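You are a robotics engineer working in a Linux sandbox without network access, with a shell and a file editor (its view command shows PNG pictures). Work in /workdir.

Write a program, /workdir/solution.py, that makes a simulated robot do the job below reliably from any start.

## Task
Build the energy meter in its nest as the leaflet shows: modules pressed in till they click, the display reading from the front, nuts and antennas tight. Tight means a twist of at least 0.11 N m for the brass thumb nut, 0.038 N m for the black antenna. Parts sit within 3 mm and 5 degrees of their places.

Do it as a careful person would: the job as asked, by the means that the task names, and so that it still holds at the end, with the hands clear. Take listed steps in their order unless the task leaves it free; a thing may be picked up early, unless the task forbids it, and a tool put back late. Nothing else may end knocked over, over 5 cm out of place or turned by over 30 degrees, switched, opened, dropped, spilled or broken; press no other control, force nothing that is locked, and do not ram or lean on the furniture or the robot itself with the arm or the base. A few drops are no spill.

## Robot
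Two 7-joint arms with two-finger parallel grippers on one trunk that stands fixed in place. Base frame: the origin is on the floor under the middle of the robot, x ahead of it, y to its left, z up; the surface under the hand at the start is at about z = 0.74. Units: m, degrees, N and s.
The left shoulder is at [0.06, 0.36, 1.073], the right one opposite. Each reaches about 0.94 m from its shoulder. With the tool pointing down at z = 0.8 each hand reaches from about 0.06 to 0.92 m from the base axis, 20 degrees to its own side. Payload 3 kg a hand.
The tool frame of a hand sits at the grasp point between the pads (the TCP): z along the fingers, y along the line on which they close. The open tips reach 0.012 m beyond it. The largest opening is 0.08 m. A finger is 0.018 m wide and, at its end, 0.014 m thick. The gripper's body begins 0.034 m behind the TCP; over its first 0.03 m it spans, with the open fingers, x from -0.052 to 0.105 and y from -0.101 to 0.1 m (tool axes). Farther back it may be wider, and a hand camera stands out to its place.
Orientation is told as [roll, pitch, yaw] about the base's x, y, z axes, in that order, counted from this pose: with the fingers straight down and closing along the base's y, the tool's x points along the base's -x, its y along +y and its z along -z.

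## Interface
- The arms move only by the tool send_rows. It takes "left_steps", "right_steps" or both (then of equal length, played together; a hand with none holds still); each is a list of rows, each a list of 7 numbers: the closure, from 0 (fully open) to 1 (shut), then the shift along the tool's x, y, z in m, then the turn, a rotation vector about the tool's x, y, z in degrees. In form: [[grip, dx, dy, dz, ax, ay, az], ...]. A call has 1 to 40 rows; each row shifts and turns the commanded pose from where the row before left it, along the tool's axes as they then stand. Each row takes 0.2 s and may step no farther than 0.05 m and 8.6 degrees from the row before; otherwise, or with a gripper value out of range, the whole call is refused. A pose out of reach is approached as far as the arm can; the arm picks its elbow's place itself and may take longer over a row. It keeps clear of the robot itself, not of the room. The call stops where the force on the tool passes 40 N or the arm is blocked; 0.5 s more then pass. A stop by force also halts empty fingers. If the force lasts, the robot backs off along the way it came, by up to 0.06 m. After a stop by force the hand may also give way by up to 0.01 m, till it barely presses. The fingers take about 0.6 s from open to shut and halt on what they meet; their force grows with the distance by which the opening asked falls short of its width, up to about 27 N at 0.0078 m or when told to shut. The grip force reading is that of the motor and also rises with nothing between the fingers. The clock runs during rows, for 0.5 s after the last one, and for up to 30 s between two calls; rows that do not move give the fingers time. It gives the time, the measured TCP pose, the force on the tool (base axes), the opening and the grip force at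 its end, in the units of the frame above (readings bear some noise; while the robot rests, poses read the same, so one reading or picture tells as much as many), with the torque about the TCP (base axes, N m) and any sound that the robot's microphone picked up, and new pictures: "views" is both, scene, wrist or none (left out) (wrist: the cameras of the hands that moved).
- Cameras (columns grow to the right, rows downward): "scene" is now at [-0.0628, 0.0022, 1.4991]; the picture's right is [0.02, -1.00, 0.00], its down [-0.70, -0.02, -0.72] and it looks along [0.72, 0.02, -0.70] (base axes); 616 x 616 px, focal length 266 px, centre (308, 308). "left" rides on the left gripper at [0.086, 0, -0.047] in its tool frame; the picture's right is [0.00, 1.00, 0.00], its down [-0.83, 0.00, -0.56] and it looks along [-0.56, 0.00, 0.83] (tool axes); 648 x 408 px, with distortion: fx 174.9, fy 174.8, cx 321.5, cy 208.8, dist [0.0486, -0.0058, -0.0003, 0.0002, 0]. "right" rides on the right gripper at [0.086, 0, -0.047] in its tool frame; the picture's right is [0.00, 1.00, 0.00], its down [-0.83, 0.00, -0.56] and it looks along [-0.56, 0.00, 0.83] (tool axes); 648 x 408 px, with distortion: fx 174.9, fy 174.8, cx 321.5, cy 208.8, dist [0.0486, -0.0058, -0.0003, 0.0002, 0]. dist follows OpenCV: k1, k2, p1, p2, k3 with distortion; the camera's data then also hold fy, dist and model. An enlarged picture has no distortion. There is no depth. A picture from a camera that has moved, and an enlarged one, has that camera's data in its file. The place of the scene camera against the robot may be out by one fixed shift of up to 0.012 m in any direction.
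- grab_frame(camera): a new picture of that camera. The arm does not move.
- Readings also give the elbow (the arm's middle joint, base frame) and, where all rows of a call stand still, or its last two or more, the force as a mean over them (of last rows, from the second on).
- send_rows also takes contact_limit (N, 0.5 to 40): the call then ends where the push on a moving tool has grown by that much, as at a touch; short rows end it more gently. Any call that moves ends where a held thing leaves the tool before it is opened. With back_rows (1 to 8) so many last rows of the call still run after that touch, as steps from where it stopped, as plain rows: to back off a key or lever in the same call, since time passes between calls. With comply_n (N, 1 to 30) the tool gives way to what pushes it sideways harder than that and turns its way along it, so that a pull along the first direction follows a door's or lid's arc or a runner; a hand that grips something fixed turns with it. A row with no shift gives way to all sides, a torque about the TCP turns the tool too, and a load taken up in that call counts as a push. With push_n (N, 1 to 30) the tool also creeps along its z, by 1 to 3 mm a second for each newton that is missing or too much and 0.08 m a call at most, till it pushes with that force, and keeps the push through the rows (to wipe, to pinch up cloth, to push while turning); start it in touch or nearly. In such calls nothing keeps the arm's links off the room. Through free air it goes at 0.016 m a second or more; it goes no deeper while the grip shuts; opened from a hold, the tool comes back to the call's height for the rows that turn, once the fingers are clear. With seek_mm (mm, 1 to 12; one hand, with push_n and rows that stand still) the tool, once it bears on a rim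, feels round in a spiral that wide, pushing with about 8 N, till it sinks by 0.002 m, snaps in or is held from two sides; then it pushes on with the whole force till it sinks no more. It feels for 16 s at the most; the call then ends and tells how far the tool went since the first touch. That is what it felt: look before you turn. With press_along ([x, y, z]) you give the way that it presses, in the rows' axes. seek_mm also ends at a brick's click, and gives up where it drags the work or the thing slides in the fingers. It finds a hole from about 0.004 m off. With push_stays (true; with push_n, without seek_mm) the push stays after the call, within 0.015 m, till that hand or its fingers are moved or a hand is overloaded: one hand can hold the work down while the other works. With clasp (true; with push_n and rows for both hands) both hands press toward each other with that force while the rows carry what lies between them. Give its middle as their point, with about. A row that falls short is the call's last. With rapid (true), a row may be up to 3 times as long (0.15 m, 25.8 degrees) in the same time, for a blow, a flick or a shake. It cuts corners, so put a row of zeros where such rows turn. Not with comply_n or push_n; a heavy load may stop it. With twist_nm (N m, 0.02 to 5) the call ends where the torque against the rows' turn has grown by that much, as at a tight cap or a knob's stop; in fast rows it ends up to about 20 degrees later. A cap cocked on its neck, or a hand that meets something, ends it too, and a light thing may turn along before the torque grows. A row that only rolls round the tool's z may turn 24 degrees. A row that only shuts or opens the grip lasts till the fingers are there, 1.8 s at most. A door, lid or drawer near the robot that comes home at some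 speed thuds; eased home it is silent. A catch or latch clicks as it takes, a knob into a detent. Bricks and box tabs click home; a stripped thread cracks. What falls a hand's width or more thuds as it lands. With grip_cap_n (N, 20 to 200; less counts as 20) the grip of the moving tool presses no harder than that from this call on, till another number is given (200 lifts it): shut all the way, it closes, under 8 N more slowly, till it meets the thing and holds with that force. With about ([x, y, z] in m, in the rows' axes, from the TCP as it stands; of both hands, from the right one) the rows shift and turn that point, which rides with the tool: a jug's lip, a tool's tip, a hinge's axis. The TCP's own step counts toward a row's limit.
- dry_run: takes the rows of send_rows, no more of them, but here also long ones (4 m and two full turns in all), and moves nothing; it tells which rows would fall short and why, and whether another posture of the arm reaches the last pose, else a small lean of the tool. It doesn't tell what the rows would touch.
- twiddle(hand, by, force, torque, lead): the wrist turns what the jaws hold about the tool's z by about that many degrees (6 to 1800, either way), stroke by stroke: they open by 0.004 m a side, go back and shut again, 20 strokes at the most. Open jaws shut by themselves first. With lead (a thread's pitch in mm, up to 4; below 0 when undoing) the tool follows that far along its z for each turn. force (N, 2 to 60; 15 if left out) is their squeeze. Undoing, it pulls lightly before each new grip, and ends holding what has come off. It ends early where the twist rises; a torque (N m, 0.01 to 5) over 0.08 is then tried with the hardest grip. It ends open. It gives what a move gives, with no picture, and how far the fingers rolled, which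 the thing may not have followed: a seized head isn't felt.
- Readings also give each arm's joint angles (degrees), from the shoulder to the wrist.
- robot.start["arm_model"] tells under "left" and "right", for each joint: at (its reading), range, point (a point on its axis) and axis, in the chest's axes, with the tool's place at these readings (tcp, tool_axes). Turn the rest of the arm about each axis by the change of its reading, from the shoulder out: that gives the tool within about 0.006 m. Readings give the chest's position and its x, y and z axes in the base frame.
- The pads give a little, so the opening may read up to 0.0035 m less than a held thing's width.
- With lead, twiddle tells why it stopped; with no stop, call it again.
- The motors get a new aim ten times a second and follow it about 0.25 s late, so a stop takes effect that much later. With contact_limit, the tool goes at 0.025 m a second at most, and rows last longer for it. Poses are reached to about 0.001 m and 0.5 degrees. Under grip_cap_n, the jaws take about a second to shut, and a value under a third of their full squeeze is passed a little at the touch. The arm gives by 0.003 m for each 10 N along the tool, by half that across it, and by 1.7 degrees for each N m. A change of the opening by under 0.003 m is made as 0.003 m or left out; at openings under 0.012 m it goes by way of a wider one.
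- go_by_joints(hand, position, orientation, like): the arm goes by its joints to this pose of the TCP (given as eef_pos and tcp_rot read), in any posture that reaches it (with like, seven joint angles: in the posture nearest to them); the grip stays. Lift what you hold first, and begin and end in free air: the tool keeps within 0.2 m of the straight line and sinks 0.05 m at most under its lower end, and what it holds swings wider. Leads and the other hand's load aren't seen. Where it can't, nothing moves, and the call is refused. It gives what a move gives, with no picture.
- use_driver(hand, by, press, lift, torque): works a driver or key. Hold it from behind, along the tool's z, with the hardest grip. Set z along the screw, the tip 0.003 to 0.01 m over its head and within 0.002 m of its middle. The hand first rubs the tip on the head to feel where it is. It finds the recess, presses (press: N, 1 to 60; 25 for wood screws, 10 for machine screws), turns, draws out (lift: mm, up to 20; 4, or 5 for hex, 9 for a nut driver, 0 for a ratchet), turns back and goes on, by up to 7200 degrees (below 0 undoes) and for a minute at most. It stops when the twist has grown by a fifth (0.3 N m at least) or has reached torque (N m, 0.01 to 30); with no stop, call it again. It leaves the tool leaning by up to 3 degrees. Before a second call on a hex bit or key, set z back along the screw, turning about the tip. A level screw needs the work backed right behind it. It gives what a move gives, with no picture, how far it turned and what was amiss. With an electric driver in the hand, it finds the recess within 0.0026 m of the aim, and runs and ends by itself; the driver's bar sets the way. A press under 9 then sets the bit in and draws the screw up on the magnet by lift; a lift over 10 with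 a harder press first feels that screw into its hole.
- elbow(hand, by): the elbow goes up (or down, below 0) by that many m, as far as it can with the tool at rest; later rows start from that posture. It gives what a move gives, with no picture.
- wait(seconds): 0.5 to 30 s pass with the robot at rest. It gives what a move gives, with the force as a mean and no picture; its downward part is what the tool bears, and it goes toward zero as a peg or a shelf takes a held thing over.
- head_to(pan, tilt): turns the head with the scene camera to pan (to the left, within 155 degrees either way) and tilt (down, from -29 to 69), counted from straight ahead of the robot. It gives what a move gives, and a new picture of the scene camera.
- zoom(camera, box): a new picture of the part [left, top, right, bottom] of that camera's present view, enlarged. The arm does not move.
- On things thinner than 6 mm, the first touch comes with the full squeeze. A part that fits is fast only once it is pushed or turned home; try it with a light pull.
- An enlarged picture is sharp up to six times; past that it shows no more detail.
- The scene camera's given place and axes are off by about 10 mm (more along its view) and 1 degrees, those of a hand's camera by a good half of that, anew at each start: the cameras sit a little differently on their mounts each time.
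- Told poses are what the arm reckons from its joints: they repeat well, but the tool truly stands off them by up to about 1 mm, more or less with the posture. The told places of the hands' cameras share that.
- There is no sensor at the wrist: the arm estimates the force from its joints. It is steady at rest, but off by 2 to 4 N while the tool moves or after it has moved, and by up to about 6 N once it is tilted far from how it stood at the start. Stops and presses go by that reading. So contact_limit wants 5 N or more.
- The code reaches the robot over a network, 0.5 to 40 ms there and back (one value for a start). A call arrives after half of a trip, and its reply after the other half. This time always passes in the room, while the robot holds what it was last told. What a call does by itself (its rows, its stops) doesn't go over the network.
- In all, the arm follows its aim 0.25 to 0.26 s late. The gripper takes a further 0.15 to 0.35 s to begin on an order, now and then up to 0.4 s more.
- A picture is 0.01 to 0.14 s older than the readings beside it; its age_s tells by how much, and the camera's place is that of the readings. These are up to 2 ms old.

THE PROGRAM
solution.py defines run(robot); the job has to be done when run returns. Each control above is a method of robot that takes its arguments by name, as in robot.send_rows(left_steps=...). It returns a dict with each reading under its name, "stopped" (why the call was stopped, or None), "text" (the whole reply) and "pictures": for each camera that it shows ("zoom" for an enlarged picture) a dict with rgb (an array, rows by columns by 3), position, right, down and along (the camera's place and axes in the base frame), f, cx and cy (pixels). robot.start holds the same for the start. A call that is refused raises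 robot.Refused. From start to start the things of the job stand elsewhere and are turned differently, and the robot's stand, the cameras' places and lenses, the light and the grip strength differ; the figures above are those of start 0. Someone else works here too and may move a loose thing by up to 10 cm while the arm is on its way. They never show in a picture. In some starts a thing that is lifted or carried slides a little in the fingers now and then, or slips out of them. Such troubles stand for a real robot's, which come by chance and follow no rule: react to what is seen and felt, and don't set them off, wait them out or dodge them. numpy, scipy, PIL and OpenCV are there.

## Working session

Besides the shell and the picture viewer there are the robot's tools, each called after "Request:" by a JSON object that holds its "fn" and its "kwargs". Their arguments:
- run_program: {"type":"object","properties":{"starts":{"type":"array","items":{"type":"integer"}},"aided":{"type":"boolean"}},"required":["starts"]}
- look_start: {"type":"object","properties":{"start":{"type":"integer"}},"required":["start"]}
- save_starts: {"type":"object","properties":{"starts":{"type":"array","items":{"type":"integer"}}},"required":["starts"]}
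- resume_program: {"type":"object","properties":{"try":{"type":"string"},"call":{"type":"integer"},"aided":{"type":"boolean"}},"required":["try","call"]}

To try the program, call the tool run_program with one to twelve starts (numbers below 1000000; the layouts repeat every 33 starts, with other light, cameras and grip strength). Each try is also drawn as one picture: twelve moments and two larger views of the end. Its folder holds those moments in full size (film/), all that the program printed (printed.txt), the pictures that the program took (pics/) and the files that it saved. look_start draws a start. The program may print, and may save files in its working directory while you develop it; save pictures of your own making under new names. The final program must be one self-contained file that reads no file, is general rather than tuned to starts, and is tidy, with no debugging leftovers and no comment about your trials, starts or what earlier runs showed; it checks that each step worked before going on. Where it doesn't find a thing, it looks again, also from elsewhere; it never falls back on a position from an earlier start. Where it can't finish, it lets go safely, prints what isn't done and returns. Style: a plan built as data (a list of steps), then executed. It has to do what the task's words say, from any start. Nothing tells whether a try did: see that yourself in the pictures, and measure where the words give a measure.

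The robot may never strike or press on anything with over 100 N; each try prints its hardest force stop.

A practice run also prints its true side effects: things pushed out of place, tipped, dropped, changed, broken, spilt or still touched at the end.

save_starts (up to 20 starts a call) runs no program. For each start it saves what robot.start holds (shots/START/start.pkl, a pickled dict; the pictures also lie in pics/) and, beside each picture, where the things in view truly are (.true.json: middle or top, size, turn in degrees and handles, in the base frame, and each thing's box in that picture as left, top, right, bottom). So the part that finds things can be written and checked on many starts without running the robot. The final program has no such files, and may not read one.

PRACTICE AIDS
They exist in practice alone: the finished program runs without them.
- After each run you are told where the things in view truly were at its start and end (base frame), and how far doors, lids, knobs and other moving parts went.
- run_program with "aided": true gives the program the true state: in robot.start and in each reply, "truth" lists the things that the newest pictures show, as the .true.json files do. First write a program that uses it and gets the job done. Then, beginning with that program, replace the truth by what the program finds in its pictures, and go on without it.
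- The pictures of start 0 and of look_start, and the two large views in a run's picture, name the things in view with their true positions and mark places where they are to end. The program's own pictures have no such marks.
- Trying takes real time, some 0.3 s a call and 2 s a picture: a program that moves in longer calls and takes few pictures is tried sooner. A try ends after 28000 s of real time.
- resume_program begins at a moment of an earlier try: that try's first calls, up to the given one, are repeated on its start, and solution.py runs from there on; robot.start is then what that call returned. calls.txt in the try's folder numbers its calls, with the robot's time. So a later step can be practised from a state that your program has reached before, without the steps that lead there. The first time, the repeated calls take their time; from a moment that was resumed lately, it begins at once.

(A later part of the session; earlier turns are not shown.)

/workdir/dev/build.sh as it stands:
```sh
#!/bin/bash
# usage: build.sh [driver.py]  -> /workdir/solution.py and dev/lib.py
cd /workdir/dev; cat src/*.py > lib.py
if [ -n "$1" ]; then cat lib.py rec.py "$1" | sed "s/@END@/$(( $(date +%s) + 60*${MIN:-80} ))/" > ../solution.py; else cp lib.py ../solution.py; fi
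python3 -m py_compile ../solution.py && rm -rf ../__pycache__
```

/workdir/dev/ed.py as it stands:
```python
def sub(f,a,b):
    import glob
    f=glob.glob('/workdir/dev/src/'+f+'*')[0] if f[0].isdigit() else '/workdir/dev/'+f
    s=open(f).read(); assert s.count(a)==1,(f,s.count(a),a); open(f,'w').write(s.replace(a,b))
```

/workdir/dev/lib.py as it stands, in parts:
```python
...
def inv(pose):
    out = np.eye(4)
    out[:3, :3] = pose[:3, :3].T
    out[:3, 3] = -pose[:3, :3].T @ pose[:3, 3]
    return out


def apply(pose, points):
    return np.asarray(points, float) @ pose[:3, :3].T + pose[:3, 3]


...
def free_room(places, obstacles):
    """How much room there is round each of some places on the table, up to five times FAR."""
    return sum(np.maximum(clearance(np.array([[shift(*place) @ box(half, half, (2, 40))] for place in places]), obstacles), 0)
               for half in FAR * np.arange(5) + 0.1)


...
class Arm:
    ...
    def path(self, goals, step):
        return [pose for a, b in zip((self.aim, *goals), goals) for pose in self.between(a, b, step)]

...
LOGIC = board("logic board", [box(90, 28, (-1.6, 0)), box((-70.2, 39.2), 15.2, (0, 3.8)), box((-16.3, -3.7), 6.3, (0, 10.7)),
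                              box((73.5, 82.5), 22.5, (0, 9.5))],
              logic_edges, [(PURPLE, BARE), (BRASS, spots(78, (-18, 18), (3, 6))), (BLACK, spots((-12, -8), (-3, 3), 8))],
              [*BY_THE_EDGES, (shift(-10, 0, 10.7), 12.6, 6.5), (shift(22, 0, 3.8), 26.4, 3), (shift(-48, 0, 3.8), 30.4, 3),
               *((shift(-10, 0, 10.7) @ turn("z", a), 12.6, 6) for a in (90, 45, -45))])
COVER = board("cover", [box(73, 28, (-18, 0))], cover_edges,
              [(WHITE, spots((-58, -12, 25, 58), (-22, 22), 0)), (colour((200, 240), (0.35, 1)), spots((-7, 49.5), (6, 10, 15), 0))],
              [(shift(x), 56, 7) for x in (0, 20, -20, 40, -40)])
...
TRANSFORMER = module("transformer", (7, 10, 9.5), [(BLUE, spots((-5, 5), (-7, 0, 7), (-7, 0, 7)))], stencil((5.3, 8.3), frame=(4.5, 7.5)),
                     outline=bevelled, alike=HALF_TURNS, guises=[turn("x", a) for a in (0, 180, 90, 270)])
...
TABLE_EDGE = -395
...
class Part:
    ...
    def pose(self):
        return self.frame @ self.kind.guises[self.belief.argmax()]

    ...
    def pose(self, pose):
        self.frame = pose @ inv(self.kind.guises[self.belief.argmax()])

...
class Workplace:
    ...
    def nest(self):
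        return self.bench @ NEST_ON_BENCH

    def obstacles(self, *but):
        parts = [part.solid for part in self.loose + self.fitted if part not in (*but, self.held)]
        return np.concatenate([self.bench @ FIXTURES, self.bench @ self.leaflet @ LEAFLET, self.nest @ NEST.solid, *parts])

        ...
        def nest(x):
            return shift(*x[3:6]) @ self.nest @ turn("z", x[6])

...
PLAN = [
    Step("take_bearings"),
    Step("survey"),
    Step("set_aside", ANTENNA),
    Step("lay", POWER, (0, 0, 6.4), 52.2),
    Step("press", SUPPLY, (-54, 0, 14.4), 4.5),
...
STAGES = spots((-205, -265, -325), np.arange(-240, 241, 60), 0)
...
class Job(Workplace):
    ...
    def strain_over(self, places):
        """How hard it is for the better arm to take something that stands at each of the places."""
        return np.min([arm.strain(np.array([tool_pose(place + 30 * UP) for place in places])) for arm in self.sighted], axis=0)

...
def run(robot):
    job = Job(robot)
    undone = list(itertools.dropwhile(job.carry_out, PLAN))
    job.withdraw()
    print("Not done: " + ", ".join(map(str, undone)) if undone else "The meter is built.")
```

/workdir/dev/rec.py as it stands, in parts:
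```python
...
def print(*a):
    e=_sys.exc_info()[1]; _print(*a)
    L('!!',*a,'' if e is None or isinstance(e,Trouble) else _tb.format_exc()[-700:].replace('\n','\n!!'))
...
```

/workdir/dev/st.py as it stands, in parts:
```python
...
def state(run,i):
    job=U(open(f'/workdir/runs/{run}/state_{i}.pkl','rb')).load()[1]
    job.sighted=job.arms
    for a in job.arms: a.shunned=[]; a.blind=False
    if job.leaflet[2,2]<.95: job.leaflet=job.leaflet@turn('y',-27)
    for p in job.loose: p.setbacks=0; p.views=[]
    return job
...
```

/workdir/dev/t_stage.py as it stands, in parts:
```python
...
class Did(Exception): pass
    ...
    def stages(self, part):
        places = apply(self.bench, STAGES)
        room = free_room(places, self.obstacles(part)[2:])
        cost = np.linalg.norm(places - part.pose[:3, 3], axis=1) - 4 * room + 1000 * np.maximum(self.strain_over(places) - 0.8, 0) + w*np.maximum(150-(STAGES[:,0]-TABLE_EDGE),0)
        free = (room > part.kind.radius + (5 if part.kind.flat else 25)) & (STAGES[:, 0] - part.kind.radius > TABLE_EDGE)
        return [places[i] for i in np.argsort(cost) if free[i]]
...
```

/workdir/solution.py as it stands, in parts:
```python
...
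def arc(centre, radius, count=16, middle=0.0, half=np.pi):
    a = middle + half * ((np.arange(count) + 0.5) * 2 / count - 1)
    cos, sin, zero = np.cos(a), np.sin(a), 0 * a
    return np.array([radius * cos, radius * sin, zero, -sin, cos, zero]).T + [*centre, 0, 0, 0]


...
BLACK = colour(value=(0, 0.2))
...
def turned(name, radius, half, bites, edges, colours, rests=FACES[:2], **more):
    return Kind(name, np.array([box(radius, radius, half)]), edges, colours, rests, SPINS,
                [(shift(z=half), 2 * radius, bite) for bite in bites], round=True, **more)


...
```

```bash
cd /workdir/dev; cat > e1.py <<'E'
from ed import sub
sub('80','''        """Free places on the front of the table, first those that are near, easy to reach and have room round them."""''',
'''        """Free places on the front of the table: first those that are near, roomy, easy to reach and well away from the edge."""''')
sub('80','''        room = free_room(places, self.obstacles(part)[2:])
        cost = np.linalg.norm(places - part.pose[:3, 3], axis=1) - 4 * room + 1000 * np.maximum(self.strain_over(places) - 0.8, 0)
        free = (room > part.kind.radius + (5 if part.kind.flat else 25)) & (STAGES[:, 0] - part.kind.radius > TABLE_EDGE)
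''','''        room, margin = free_room(places, self.obstacles(part)[2:]), STAGES[:, 0] - TABLE_EDGE
        cost = (np.linalg.norm(places - part.pose[:3, 3], axis=1) - 4 * room - 6 * np.minimum(margin, 150)
                + 1000 * np.maximum(self.strain_over(places) - 0.8, 0))
        free = (room > part.kind.radius + (5 if part.kind.flat else 25)) & (margin > part.kind.radius)
''')
E
./p e1.py; ./build.sh; ./p ov.py 030_start43 6 230 450-560 last
```

```text
24
```

View /tmp/m.png

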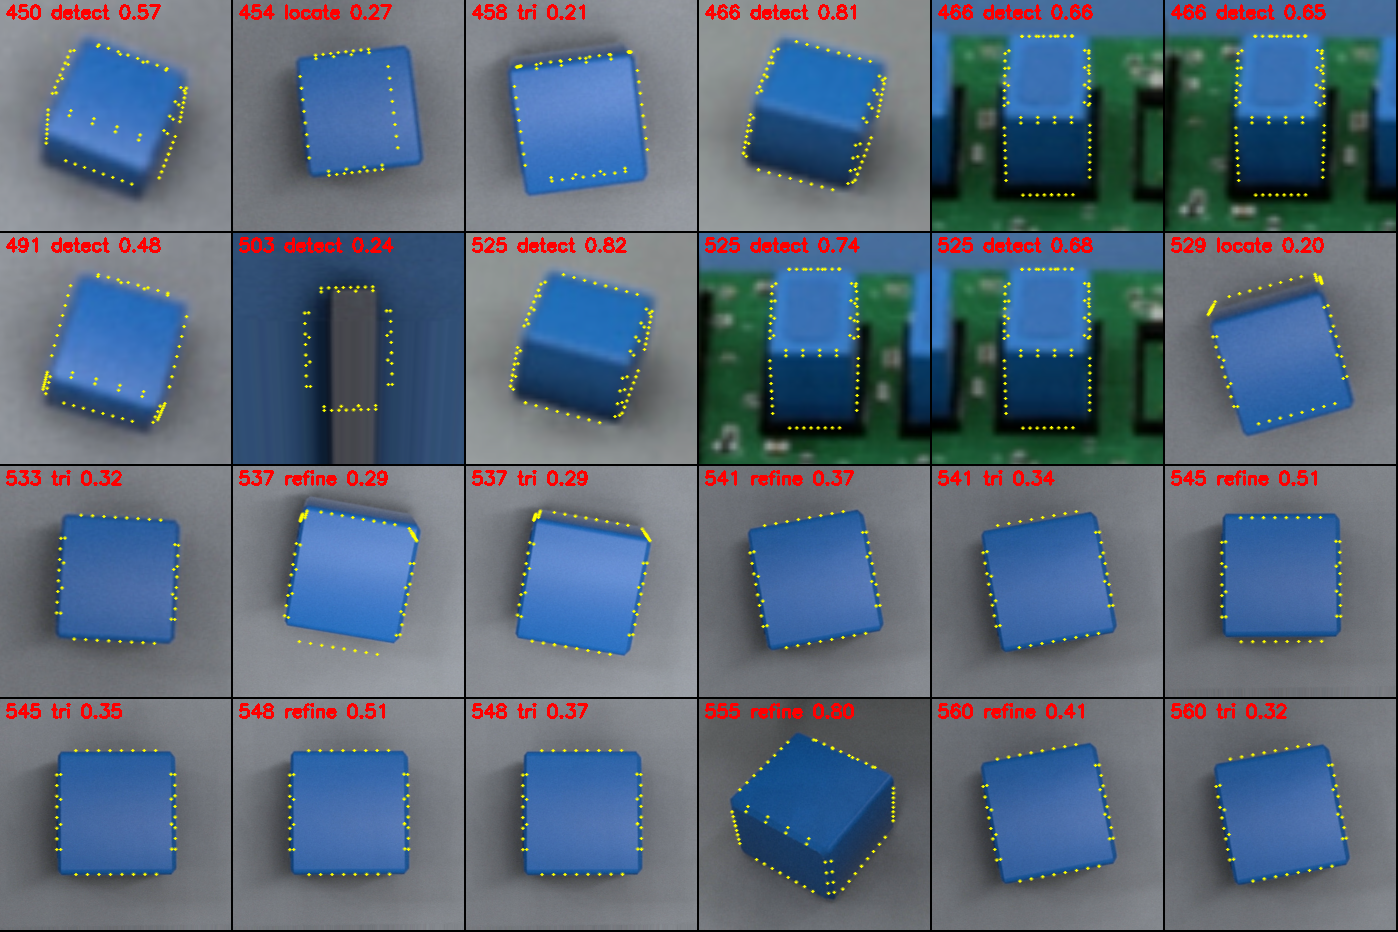

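```bash
cd /workdir/dev; for s in 4 0 2; do echo == $s; n=$(grep -h "FORCED DROP screw" ../runs/030_start$s/log.txt | awk '{print $1}'); for k in $n; do W=200 ./lq 030_start$s $k $((k+42)) "stops so far: 1, the hardest at 40 N *$" | grep -v " plan \| wait" ; echo; done; done | cut -c1-200
```

```text
== 4
763 FORCED DROP screw nut 0
766 !! screw nut: the thumb nut has slipped from the fingers 
772 detect nut 1s 
780 detect nut 1s 0.75
784 locate nut 0.35 [666.9 173.5 813.3] y0 t0 
789 TRI nut 2 0.77 [666.3 170 818.3] y-169.9 t0.9 
796 refine nut 0.73 [666.2 170.4 818.4] y-0 t0 
800 home [666 170.3 822.8] [-90 -0.1 0 ]
801  cl5 [666 170.3 827.9] gap 17 r5 touch
802  {'push_n': 8, 'seek_mm': 2} [665.4 170.4 826.3] gap 17 the left tool went since the first touch: [-0.0006, 0, -0.0011]
802 pushed [665.4 170.4 826.3] [7.7 -0.1 4 ] True
803  twiddle {'hand': 'left', 'by': 900, 'force': 15, 'torque': 0.154, 'lead': 0.8} [665.6 170 824.2] gap 28.2 fingers rolled: 900|strokes: 7
805  twiddle {'hand': 'left', 'by': 900, 'force': 15, 'torque': 0.154, 'lead': 0.8} [665.8 170 822.4] gap 27.9 fingers rolled: 900|strokes: 7

936 FORCED DROP screw antenna 0
939 !! screw antenna: the antenna has slipped from the fingers 
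945 detect antenna 1s 0.63 0.29 0.27 0.27
949 locate antenna 0.48 [660 8.6 836.2] y0 t0 
954 TRI antenna 2 0.55 [662.4 11.3 832.8] y-85 t0.4 
961 refine antenna 0.63 [661.3 10.3 835.9] y0 t0 
965 home [661.7 11 863.1] [45 0 0.2]
966  cl5 [661.8 11.1 868.6] gap 9.9 r5 touch
967  {'push_n': 8, 'seek_mm': 2} [661.5 11.1 868 ] gap 9.9 the left tool went since the first touch: [-0.0004, 0.0001, -0.0005]
969 pushed [660.6 11.5 868.5] [3.5 -1.2 1.7] True
970  twiddle {'hand': 'left', 'by': 900, 'force': 15, 'torque': 0.0532, 'lead': 0.7} [661.8 11.1 865.8] gap 17.3 fingers rolled: 889|strokes: 7
972  twiddle {'hand': 'left', 'by': 900, 'force': 15, 'torque': 0.0532, 'lead': 0.7} [661.7 11.2 866.1] gap 18 fingers rolled: 175|strokes: 4|stopped: the twist at the wrist rose to the torque asked f
974  twiddle {'hand': 'left', 'by': 300, 'force': 15, 'torque': 0.045599999999999995, 'lead': 0.7} [661.5 12.3 866.3] gap 18 fingers rolled: 0|strokes: 2|stopped: the twist at the wrist rose to the to
975 STEP 21 screw antenna

== 0
1128 FORCED DROP screw antenna 0
1131 !! screw antenna: the antenna has slipped from the fingers 
1137 detect antenna 1s 0.59 0.34 0.31 0.31
1141 locate antenna 0.36 [624 -90.5 836.3] y0 t0 
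1146 TRI antenna 2 0.57 [625.9 -88.3 832.9] y137.5 t0 
1152 refine antenna 0.61 [626 -88.4 832.9] y0 t0 
1156 home [625.6 -88.5 862.9] [-14.9 0 0 ]
1160 pushed [623.7 -88.2 864.7] [1.6 -0.9 2.9] True
1161  twiddle {'hand': 'left', 'by': 900, 'force': 15, 'torque': 0.0532, 'lead': 0.7} [626 -88.3 863.7] gap 18.2 stops so far: 1, the hardest at 40 N|fingers rolled: 710|strokes: 12
1163  twiddle {'hand': 'left', 'by': 900, 'force': 15, 'torque': 0.0532, 'lead': 0.7} [625.6 -88.8 863.6] gap 18.2 stops so far: 1, the hardest at 40 N|fingers rolled: 356|strokes: 4|stopped: the twis
1165  twiddle {'hand': 'left', 'by': 300, 'force': 15, 'torque': 0.045599999999999995, 'lead': 0.7} [624.9 -89.3 863.1] gap 18.2 stops so far: 1, the hardest at 40 N|fingers rolled: 2|strokes: 2|stopp
1166 RESULT True

== 2
1043 FORCED DROP screw nut 4
1046 !! screw nut: the thumb nut has slipped from the fingers 
1052 detect nut 1s 0.44
1056 locate nut 0.38 [688.5 66.6 815.6] y-9.7 t90 
1060 TRI nut 2 0.53 [689 67 815.6] y170.8 t90 
1069 refine nut 0.63 [689.4 67.2 815.5] y-10 t90 
1079 hold nut 0.98 [489.6 50.1 768.3] y-119.8 t20.2 
1080  cl6 [493.2 56.1 757.8] gap 15.8 
```

```bash
cd /workdir/dev; cat src/10_frames.py src/20_pictures.py
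```

```text
import itertools
from dataclasses import dataclass, field, replace
from functools import cache, cached_property

import cv2
import numpy as np
from scipy import ndimage
from scipy.optimize import least_squares
from scipy.spatial.transform import Rotation


class Trouble(Exception):
    """A step did not go as planned; it may be tried again."""


class Failure(Exception):
    """A step went wrong in a way that trying again would not mend."""


# ---------------------------------------------------------------- frames

def shift(x=0.0, y=0.0, z=0.0):
    pose = np.eye(4)
    pose[:3, 3] = x, y, z
    return pose


def spin(vector):
    """The turn about a rotation vector given in degrees."""
    pose = np.eye(4)
    pose[:3, :3] = cv2.Rodrigues(np.radians(np.asarray(vector, float)))[0]
    return pose


def turn(axis, degrees):
    return spin(np.eye(3)["xyz".index(axis)] * degrees)


def inv(pose):
    out = np.eye(4)
    out[:3, :3] = pose[:3, :3].T
    out[:3, 3] = -pose[:3, :3].T @ pose[:3, 3]
    return out


def apply(pose, points):
    return np.asarray(points, float) @ pose[:3, :3].T + pose[:3, 3]


def spots(x, y, z):
    """The points with all combinations of these coordinates."""
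    return np.array(list(itertools.product(*(np.atleast_1d(v) for v in (x, y, z)))), float)


def raised(pose, height):
    return shift(0, 0, height) @ pose


def unit(vector):
    return vector / (np.sqrt((vector * vector).sum(-1, keepdims=True)) + 1e-12)


def wrap(degrees, period=360.0):
    return (degrees + period / 2) % period - period / 2


def rotvec(pose):
    return np.degrees(Rotation.from_matrix(pose[:3, :3]).as_rotvec())


def apart(a, b):
    """Distance and angle between two poses."""
    return np.linalg.norm(a[:3, 3] - b[:3, 3]), np.linalg.norm(rotvec(inv(a) @ b))


def angle(u, v):
    return np.degrees(np.arccos(np.clip(unit(np.asarray(u, float)) @ unit(np.asarray(v, float)), -1, 1)))


def heading(pose):
    return np.degrees(np.arctan2(pose[1, 0], pose[0, 0]))


def nudged(pose, x, axes=np.eye(4)):
    """The pose shifted by x[:3] and turned about its origin by x[3:], both along the given axes."""
    out = spin(axes[:3, :3] @ x[3:6]) @ pose
    out[:3, 3] = pose[:3, 3] + axes[:3, :3] @ x[:3]
    return out


UP = np.array([0.0, 0.0, 1.0])
DOWN = np.diag([-1.0, 1.0, -1.0, 1.0])


def tool_pose(at, yaw=0.0, pitch=0.0, roll=0.0):
    """A pose of the tool; a positive pitch lifts its camera side."""
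    return shift(*at) @ turn("z", yaw) @ DOWN @ turn("y", pitch) @ turn("x", roll)


def tool_angles(pose):
    """Yaw, pitch and roll as tool_pose takes them."""
    yaw, pitch, roll = Rotation.from_matrix(DOWN[:3, :3] @ pose[:3, :3]).as_euler("ZYX", degrees=True)
    return np.array([-yaw, pitch, roll])


# ---------------------------------------------------------------- edges of shapes
# Edges are arrays of samples; each row holds a point and the edge's direction there.

def line(a, b, count=10, margin=0.1):
    a, b = np.asarray(a, float), np.asarray(b, float)
    out = np.empty((count, 6))
    out[:, :3] = a + (b - a) * (margin + (1 - 2 * margin) * np.arange(count)[:, None] / (count - 1))
    out[:, 3:] = unit(b - a)
    return out


def arc(centre, radius, count=16, middle=0.0, half=np.pi):
    a = middle + half * ((np.arange(count) + 0.5) * 2 / count - 1)
    cos, sin, zero = np.cos(a), np.sin(a), 0 * a
    return np.array([radius * cos, radius * sin, zero, -sin, cos, zero]).T + [*centre, 0, 0, 0]


def rim(centre, radius, eye, near, count=10, half=1.3):
    """The part of a level circle that lies toward the eye, or away from it."""
    toward = np.arctan2(eye[1] - centre[1], eye[0] - centre[0])
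    return arc(centre, radius, count, toward + (0 if near else np.pi), half)


def flanks(centre, radius, low, high, eye, count=8):
    """The two outlines of an upright cylinder."""
    toward = np.arctan2(eye[1] - centre[1], eye[0] - centre[0])
    distance = np.hypot(eye[0] - centre[0], eye[1] - centre[1])
    if distance < 2 * radius:
        return np.empty((0, 6))
    feet = [(centre[0] + radius * np.cos(a), centre[1] + radius * np.sin(a))
            for a in toward + np.arccos(radius / distance) * np.array([-1, 1])]
    return np.vstack([line((*foot, low), (*foot, high), count) for foot in feet])


def oblong(centre, half_x, half_y, count=10, margin=0.12):
    ends = np.asarray(centre, float) + np.array([[-1, -1, 0], [1, -1, 0], [1, 1, 0], [-1, 1, 0]]) * [half_x, half_y, 0]
    return np.vstack([line(ends[i - 1], ends[i], count, margin) for i in range(4)])


def walls(centre, half, low, high, eye, inside=False, count=8):
    """The outline of four upright walls, seen from outside them or through their opening."""
    out = []
    for axis, side in itertools.product((0, 1), (-1, 1)):
        facing = side * (eye[axis] - centre[axis]) > half[axis]
        middle = np.array([*centre, high if facing == inside else low], float)
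        middle[axis] += side * half[axis]
        along = np.eye(3)[1 - axis] * half[1 - axis]
        out.append(line(middle - along, middle + along, count, 0.22))
    return np.vstack(out)


def block(centre, half, eye, rounding=0.5, count=8):
    """The outline of a block with rounded edges, and more sparsely the edges within that outline."""
    out, eye, half = [np.empty((0, 6))], eye - centre, np.asarray(half, float)
    for k, s, t in itertools.product(range(3), (-1, 1), (-1, 1)):
        i, j = (k + 1) % 3, (k + 2) % 3
        u, v = s * eye[i] - half[i], t * eye[j] - half[j]
        if max(u, v) > 0:
            inner = min(u, v) > 0
            outward = unit(np.array([1.0, 1.0]) if inner else np.abs([v, u]))
            ends = np.zeros((2, 3))
            ends[:, [i, j]] = (half[[i, j]] - rounding * (1 - outward)) * [s, t]
            ends[:, k] = -half[k], half[k]
            out.append(line(*(ends + centre), count // 2 if inner else count, 0.16))
    return np.vstack(out)


def bevelled(half, eye, bevel=0.65, rounding=1.2):
    """The edges of a block about the origin whose upright edges are rounded and whose top and bottom are bevelled."""
    half, out = np.asarray(half, float), []
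    for i, side, end in itertools.product((0, 1), (-1, 1), (-1, 1)):
        u, v = side * eye[i] - half[i], end * eye[2] - half[2]
        for (across, up), facing in (((bevel, 0), v), ((0, bevel), u)):
            if max(facing, u + v) > 0:
                middle = np.eye(3)[i] * side * (half[i] - across) + UP * end * (half[2] - up)
                along = np.eye(3)[1 - i] * half[1 - i]
                out.append(line(middle - along, middle + along, 4 if min(facing, u + v) > 0 else 8, 0.2))
    for signs in spots((-1, 1), (-1, 1), 0):
        u, v, _ = signs * eye - half
        if u * v < 0:
            foot = signs * (half - rounding * (1 - unit(np.abs([v, u, 0]))))
            out.append(line(foot - UP * half[2], foot + UP * half[2], 8, 0.16))
    return np.vstack(out)


def tube(radius, bore, half, eye, rounding=0.3):
    """The edges of an upright tube about the origin."""
    out = [flanks((0, 0), radius, -half, half, eye)]
    for side in (-1, 1):
        end = (0, 0, side * (half - rounding / 2))
        if side * eye[2] > half + 0.2 * np.hypot(*eye[:2]):
            out += [arc(end, radius - rounding / 2, 20), arc((0, 0, side * half), bore, 14)]
        elif np.hypot(*eye[:2]) > 2 * radius:
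            out.append(rim(end, radius - rounding / 2, eye, near=True))
    return np.vstack(out)


def lathed(barrels, rings, eye):
    """The edges in view of an upright turned shape: each barrel has a radius, a bottom and a top, each ring a radius and a height."""
    edges = np.vstack([*(flanks((0, 0), radius, low, high, eye, int(2 + (high - low) / 2)) for radius, low, high in barrels),
                       *(arc((0, 0, z), radius, int(8 + 1.5 * radius)) for radius, z in rings)])
    x, y, z = (edges[:, None, :3] + unit(eye - edges[:, None, :3]) * np.array([1, 2, 4, 8, 14])[:, None]).T
    return edges[~np.any([(np.hypot(x, y) < radius - 0.3) & (z > low + 0.1) & (z < high - 0.1) for radius, low, high in barrels], axis=(0, 1))]


def placed(pose, edges):
    return np.hstack([apply(pose, edges[:, :3]), edges[:, 3:] @ pose[:3, :3].T])


# ---------------------------------------------------------------- pictures

DIRECTIONS = 8


@dataclass
class View:
    """A picture with its camera's pose, the solid that may hide things in it, and the tool's pose for a hand's camera."""
    rgb: np.ndarray
    pose: np.ndarray
    f: float
    centre: np.ndarray
    screen: np.ndarray = field(default_factory=lambda: np.empty((0, 4, 4)))
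    tool: np.ndarray = None

    @property
    def eye(self):
        return self.pose[:3, 3]

    @cached_property
    def tones(self):
        return cv2.GaussianBlur(np.sqrt(self.rgb * 255), (0, 0), 0.8)

    @cached_property
    def edge_maps(self):
        """For each direction, how clearly an edge runs across it at each pixel or right beside it, from 0 to 1."""
        dx, dy = (cv2.Sobel(self.tones, -1, *order, scale=1 / 8) for order in ((1, 0), (0, 1)))
        xx, xy, yy = (dx * dx).sum(2), (dx * dy).sum(2), (dy * dy).sum(2)
        energy = xx + yy + 1e-6
        strength = energy / (energy + 0.02 + 4 * np.median(energy))
        return np.array([cv2.GaussianBlur(strength * ((np.cos(a) ** 2 * xx + np.sin(2 * a) * xy + np.sin(a) ** 2 * yy) / energy) ** 4,
                                          (0, 0), 0.5) for a in np.arange(DIRECTIONS) * np.pi / DIRECTIONS], np.float32)

    def pixels(self, points):
        q = (np.asarray(points, float) - self.eye) @ self.pose[:3, :3]
        return self.centre + self.f * q[..., :2] / np.maximum(q[..., 2:], 1.0)

    def rays(self, pixels):
        flat = (np.asarray(pixels, float) - self.centre) / self.f
        return np.concatenate([flat, np.ones_like(flat[..., :1])], -1) @ self.pose[:3, :3].T

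    def at_height(self, pixels, z):
        rays = self.rays(pixels)
        return self.eye + rays * ((z - self.eye[2]) / np.minimum(rays[..., 2], -1e-3))[..., None]

    def shows(self, points):
        pixels = self.pixels(points)
        inside = np.all((pixels >= 3) & (pixels < np.array(self.rgb.shape[1::-1]) - 4), axis=-1)
        return inside & ~hidden(points, self.eye, self.screen)

    def scale(self, point):
        """Pixels for each millimetre at a point."""
        return self.f / max((point - self.eye) @ self.pose[:3, 2], 20.0)

    def aimed_at(self, point, half, grain):
        """The picture as a camera in the same place would take it of the point: half mm round it, grain mm to a pixel."""
        along = unit(point - self.eye)
        right = unit(np.cross(self.pose[:3, 1], along))
        pose = self.pose.copy()
        pose[:3, :3] = np.array([right, np.cross(along, right), along]).T
        size = int(half / grain)
        out = View(None, pose, np.linalg.norm(point - self.eye) / grain, np.full(2, float(size)), self.screen, self.tool)
        grid = np.stack(np.meshgrid(*2 * [np.arange(2 * size + 1)]), -1)
        shrink = self.scale(point) * grain
        rgb = cv2.GaussianBlur(self.rgb, (0, 0), 0.4 * shrink) if shrink > 2 else self.rgb
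        out.rgb = sample(rgb, self.pixels(self.eye + 100 * out.rays(grid)))
        return out


def sample(image, pixels):
    grid = np.asarray(pixels, np.float32)
    count = grid.size // 2
    rows = np.resize(grid, (count // 256 + 1, 256, 2))
    values = cv2.remap(image, rows, None, cv2.INTER_LINEAR, borderMode=cv2.BORDER_REPLICATE)
    return values.reshape(rows.size // 2, -1)[:count].reshape(grid.shape[:-1] + image.shape[2:])


def edge_normals(view, edges):
    pixels = view.pixels(edges[:, :3])
    along = unit(view.pixels(edges[:, :3] + 0.01 * edges[:, 3:]) - pixels)
    return pixels, along[:, ::-1] * [1, -1]


def direction_bins(normals):
    return np.rint(np.arctan2(normals[:, 1], normals[:, 0]) * DIRECTIONS / np.pi).astype(int) % DIRECTIONS


def edge_support(view, edges, poses, blur=3.0):
    """For each of the poses, how strongly the blurred picture's edges run along the edges if they are placed so."""
    tones, out = cv2.GaussianBlur(view.tones, (0, 0), blur), []
    for some in np.array_split(poses, len(poses) // 100 + 1):
        pixels, normals = edge_normals(view, np.vstack([placed(pose, edges) for pose in some]))
        slope = np.linalg.norm(sample(tones, pixels + blur * normals) - sample(tones, pixels - blur * normals), axis=1)
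        out.append(np.minimum(slope, 3.0).reshape(len(some), -1).sum(1))
    return np.concatenate(out)


def find_edges(tones, pixels, normals, reach):
    """How far along its normal each sample finds an edge in the picture, and whether it does."""
    steps = np.arange(-np.ceil(reach) - 1, np.ceil(reach) + 1.01, 0.5)
    across = pixels[:, None] + steps[None, :, None] * normals[:, None]
    beside = normals[:, None, ::-1] * [-1.5, 1.5]
    profile = sum(sample(tones, across + k * beside) for k in (-1, 0, 1)) / 3
    slope = np.linalg.norm(profile[:, 2:] - profile[:, :-2], axis=2)
    steps = steps[2:-2]
    peak = (slope[:, 1:-1] >= slope[:, 2:]) & (slope[:, 1:-1] > slope[:, :-2])
    score = peak * np.minimum(slope[:, 1:-1], 1.0 + 0.3 * slope[:, 1:-1]) * np.exp(-(steps / reach) ** 2)
    best, row = score.argmax(1), np.arange(len(score))
    a, b, c = (slope[row, best + k] for k in range(3))
    return steps[best] + 0.25 * (a - c) / np.minimum(a - 2 * b + c, -1e-6), score.max(1) > 0.1


@dataclass
class Fit:
    """A pose, and the share of its edges that the pictures bear out."""
    pose: np.ndarray
    share: float


def fit_pose(views, edges_in, prior, spread, reaches, axes=np.eye(4), start=None, play=0.001):
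    """Fit a thing's pose so that its edges lie on the edges in the pictures.

    edges_in(view, pose) gives the edges in the thing's own frame. spread says how far the pose may be from
    the prior, in mm and degrees along the axes; reaches says how far, in mm, each round looks for the edges;
    play says how far, in mm, each picture may show the thing off its true place.
    """
    spread, slips = np.r_[spread, np.full(3 * len(views), play)], np.zeros((len(views), 3))
    pose, frame = prior if start is None else start, axes[:3, :3]
    for reach in reaches:
        rows, looked = [], 0
        for view, slip, own in zip(views, slips, np.eye(len(views))):
            edges = placed(shift(*slip) @ pose, edges_in(view, pose))
            window = float(np.clip(reach * view.scale(edges[:, :3].mean(0)), 1.5, 30))
            edges = edges[view.shows(edges[:, :3])]
            points, (pixels, normals) = edges[:, :3], edge_normals(view, edges)
            offsets, found = find_edges(view.tones, pixels, normals, window)
            push = np.stack([((view.pixels(points + 1e-3 * e) - pixels) * normals).sum(1) / 1e-3 for e in np.eye(3)], 1)
            twist = np.radians(np.cross(points - pose[:3, 3], push))
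            rows.append(np.c_[push @ frame, twist @ frame, np.kron(own, push), offsets, np.full(len(points), window)][found])
            looked += len(points)
        rows, step = np.vstack(rows), np.zeros(len(spread))
        slope, miss, window = rows[:, :-2], rows[:, -2], rows[:, -1]
        off = np.r_[(pose[:3, 3] - prior[:3, 3]) @ frame, rotvec(pose @ inv(prior)) @ frame, slips.ravel()]
        for narrowing in np.geomspace(0.6, 0.25, 6):
            width = narrowing * window
            weight = 1 / (1 + ((miss - slope @ step) / width) ** 2) ** 2 / np.maximum(1.0, width) ** 2 / 4
            normal = slope.T @ (slope * weight[:, None]) + np.diag(spread ** -2)
            step = np.linalg.solve(normal, slope.T @ (weight * miss) - off / spread ** 2)
        pose, slips = nudged(pose, step, axes), slips + step[6:].reshape(-1, 3)
    return Fit(pose, np.sum(np.abs(miss - slope @ step) < 0.6 * window) / max(looked, 16))
```

```bash
cd /workdir/dev; cat > e1.py <<'E'
from ed import sub
sub('10','import itertools\n','''"""Builds the energy meter in its nest.

PLAN lists the steps, and run() carries them out. Lengths are in mm, angles in degrees, and a pose is a 4 x 4 matrix.
"""

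import itertools
''')
E
./p e1.py; head -8 src/10_frames.py; ls ../runs | awk -F_start '$1>="022"{a[$2%33]=a[$2%33]" "$1} END{for(i=0;i<33;i++)print i":"a[i]}' | paste - - -; grep -n "dev\b\|debug\|start [0-9]\|trial\|earlier run\|TODO\|pickle\|open(" src/*.py; awk 'length>150' src/*.py | wc -l
```

```text
"""Builds the energy meter in its nest.

PLAN lists the steps, and run() carries them out. Lengths are in mm, angles in degrees, and a pose is a 4 x 4 matrix.
"""

import itertools
from dataclasses import dataclass, field, replace
from functools import cache, cached_property
0: 022 023 024 029 030	1: 022 023 029	2: 022 023 024 029 030
3: 023 029	4: 022 023 029 030	5: 022 023 029
6: 022 023	7: 022 023 029 030	8: 022 030
9: 023 029	10: 023 024 030	11: 024 030
12: 023 024 030	13: 023 024 030	14: 024 030
15: 024 030	16: 024 029	17: 024
18: 024	19: 024	20: 025
21: 025	22: 025	23: 025
24: 025	25: 025	26: 025
27: 025 029	28: 025	29: 025
30: 025	31: 025 028 029	32: 029 030
2
```

```bash
cd /workdir/dev; ./build.sh; (timeout 300 ./p t_mock.py) 2>&1 | tail -4; cat smoke.py | head -40; timeout 100 python3 smoke.py 2>&1 | tail -5; cmp lib.py ../solution.py && wc ../solution.py; awk 'length>150' src/*.py; rm -rf src_031; cp -r src src_031
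```

```text
029_start0 True 0 []
029_start32 False 1 []
  cand [640.7  45.1 774.8] y89.5 t0.0
['[487.  -29.6 752.8] y0.0 t0.0']
# replays the recorded replies of a run against solution.py as far as the calls go alike (crash test only)
import pickle,runpy,os,sys,glob,numpy as np
os.makedirs('/tmp/smoke',exist_ok=True); os.chdir('/tmp/smoke')
st=pickle.load(open('/workdir/shots/0/start.pkl','rb'))
class R:
    start=st
    class Refused(Exception): pass
    def __getattr__(s,n):
        def f(**k): raise s.Refused('smoke '+n)
        return f
runpy.run_path('/workdir/solution.py')['run'](R())
print(open('log.txt').read()[-1500:] if os.path.exists('log.txt') else '')
!!R.Refused: smoke wait
!!
  14    0s !! GAVE UP 0
  14    0s RESULT False

  2150  13832 109487 ../solution.py
        out += [flanks(stud, 2.5, 10, 43, eye), flanks(stud, 2.5, 48, 55, eye, 3), rim((*stud, 4.4), 5.3, eye, near=True, count=6), arc((*stud, 57), 1.4, 6)]
ANTENNA = turned("antenna", 5.9, 38, (18,), antenna_edges, [(BLACK, spots((-2, 2), (-2, 2), (-20, -5, 10, 25))), (BRASS, spots((-3, 3), (-3, 3), -37))])
```

```bash
cd /workdir/dev; cat > e1.py <<'E'
from ed import sub
sub('40',"near=True, count=6), arc((*stud, 57), 1.4, 6)]","near=True, count=6),\n                arc((*stud, 57), 1.4, 6)]")
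sub('40','''ANTENNA = turned("antenna", 5.9, 38, (18,), antenna_edges, [(BLACK''','''ANTENNA = turned("antenna", 5.9, 38, (18,), antenna_edges,\n                 [(BLACK''')
E
./p e1.py; ./build.sh; rm -f /tmp/smoke/log.txt; timeout 100 python3 smoke.py 2>&1 | tail -4 | cut -c1-300; (timeout 300 ./p t_mock.py) 2>&1 | tail -2; timeout 200 ./p t_stage.py 0 | tail -4; rm -rf src_031; cp -r src src_031; cp ../solution.py clean_031.py; tail -8 ../solution.py
```

```text
take bearings: smoke wait
take bearings: smoke wait
Not done: take bearings, survey, set aside antenna, lay power board, press supply module, press transformer, press transformer, press transformer, lay spacer, lay spacer, lay spacer, lay spacer, lay logic board, press display, press radio module, lay cover, screw thumb nut, screw thumb nut, screw th

  cand [640.7  45.1 774.8] y89.5 t0.0
['[487.  -29.6 752.8] y0.0 t0.0']
030_start65 8 [   5. -313.] -325,180 r 5.4 | -265,180 r 5.5 | -205,180 r 5.4
0 [(-205, 3), (-265, 3), (-325, 8)] 4.828117707340823
3 [(-205, 4), (-265, 7), (-325, 3)] 4.834630503414672
6 [(-205, 9), (-265, 5), (-325, 0)] 4.834201462345424
                print(f"withdraw: {trouble}")


def run(robot):
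    job = Job(robot)
    undone = list(itertools.dropwhile(job.carry_out, PLAN))
    job.withdraw()
    print("Not done: " + ", ".join(map(str, undone)) if undone else "The meter is built.")
```

```bash
cd /workdir/dev; cat > e2.py <<'E'
from st import *
for run in ('030_start47','030_start43'):
    job=state(run,5)
    for part in job.loose:
        if part.kind in (TRANSFORMER,COVER,LOGIC): print(run,part.kind.name,apply(inv(job.bench),job.stages(part)[:6])[:,:2].round().tolist())
E
./p e2.py
```

```text
Traceback (most recent call last):
  File "/workdir/dev/e2.py", line 5, in <module>
    if part.kind in (TRANSFORMER,COVER,LOGIC): print(run,part.kind.name,apply(inv(job.bench),job.stages(part)[:6])[:,:2].round().tolist())
                                                                        ~~~~~^^^^^^^^^^^^^^^^^^^^^^^^^^^^^^^^^^^^^
  File "/workdir/dev/lib.py", line 52, in apply
    return np.asarray(points, float) @ pose[:3, :3].T + pose[:3, 3]
           ~~~~~~~~~~~~~~~~~~~~~~~~~~^~~~~~~~~~~~~~~~
ValueError: matmul: Input operand 1 has a mismatch in its core dimension 0, with gufunc signature (n?,k),(k,m?)->(n?,m?) (size 3 is different from 0)
```

```bash
cd /workdir/dev; cat > e2.py <<'E'
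from st import *
import glob,os
for d in sorted(glob.glob('/workdir/runs/030*')):
  run=os.path.basename(d)
  for i in (3,5,12,15):
    if not os.path.exists(d+f'/state_{i}.pkl'): continue
    job=state(run,i)
    part=[p for p in job.loose if p.kind is PLAN[i].kind][0]
    s=job.stages(part); print(run[4:] if i==3 else '',part.kind.name[:5],len(s),[apply(inv(job.bench),p)[:2].round().astype(int).tolist() for p in s[:2]],end=' | ')
  print()
E
./p e2.py
```

```text
start0 power 1 [[-265, 120]] |  trans 21 [[-205, -120], [-265, -120]] |  logic 5 [[-265, 120], [-205, -180]] |  cover 16 [[-205, 60], [-205, 0]] | 
start2 power 0 [] |  trans 22 [[-205, -120], [-205, -180]] |  logic 7 [[-205, 240], [-265, 180]] |  cover 18 [[-205, 60], [-205, 0]] | 
start4 power 5 [[-205, -120], [-205, -180]] |  trans 20 [[-205, -240], [-205, -180]] |  logic 6 [[-205, -120], [-205, -180]] |  cover 16 [[-205, 60], [-205, 0]] | 
start41 power 7 [[-265, 120], [-265, 60]] |  trans 24 [[-265, -60], [-205, -120]] |  logic 7 [[-265, 120], [-265, 60]] |  cover 14 [[-205, 60], [-205, 120]] | 
start43 power 1 [[-265, -120]] |  trans 23 [[-205, -120], [-265, -120]] |  logic 1 [[-265, -120]] |  cover 16 [[-205, 60], [-205, 0]] | 
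start44 power 0 [] |  trans 20 [[-205, -120], [-205, -180]] |  logic 8 [[-205, 0], [-205, 60]] |  cover 16 [[-205, 180], [-205, 120]] | 
start45 power 3 [[-265, -60], [-265, -120]] |  trans 23 [[-265, -120], [-205, -60]] |  logic 8 [[-205, -60], [-265, -60]] |  cover 18 [[-205, 120], [-205, 60]] | 
start46 power 1 [[-265, -120]] |  trans 21 [[-205, -120], [-265, -120]] |  logic 9 [[-205, 240], [-205, 180]] |  cover 18 [[-205, 60], [-205, 0]] | 
start47 power 0 [] |  trans 16 [[-205, -120], [-265, -180]] | 
start48 power 1 [[-265, 240]] |  trans 22 [[-205, -180], [-205, -120]] |  logic 8 [[-205, 240], [-205, -120]] |  cover 18 [[-205, 60], [-205, 120]] | 
start65 power 3 [[-265, 180], [-205, 240]] |  trans 21 [[-205, -120], [-205, 180]] |  logic 12 [[-205, 60], [-205, 0]] |  cover 16 [[-205, 180], [-205, 120]] | 
start73 power 0 [] |  trans 15 [[-265, -60], [-325, -180]] |  logic 5 [[-205, 240], [-205, -180]] |  cover 18 [[-205, 0], [-265, 0]] | 
```

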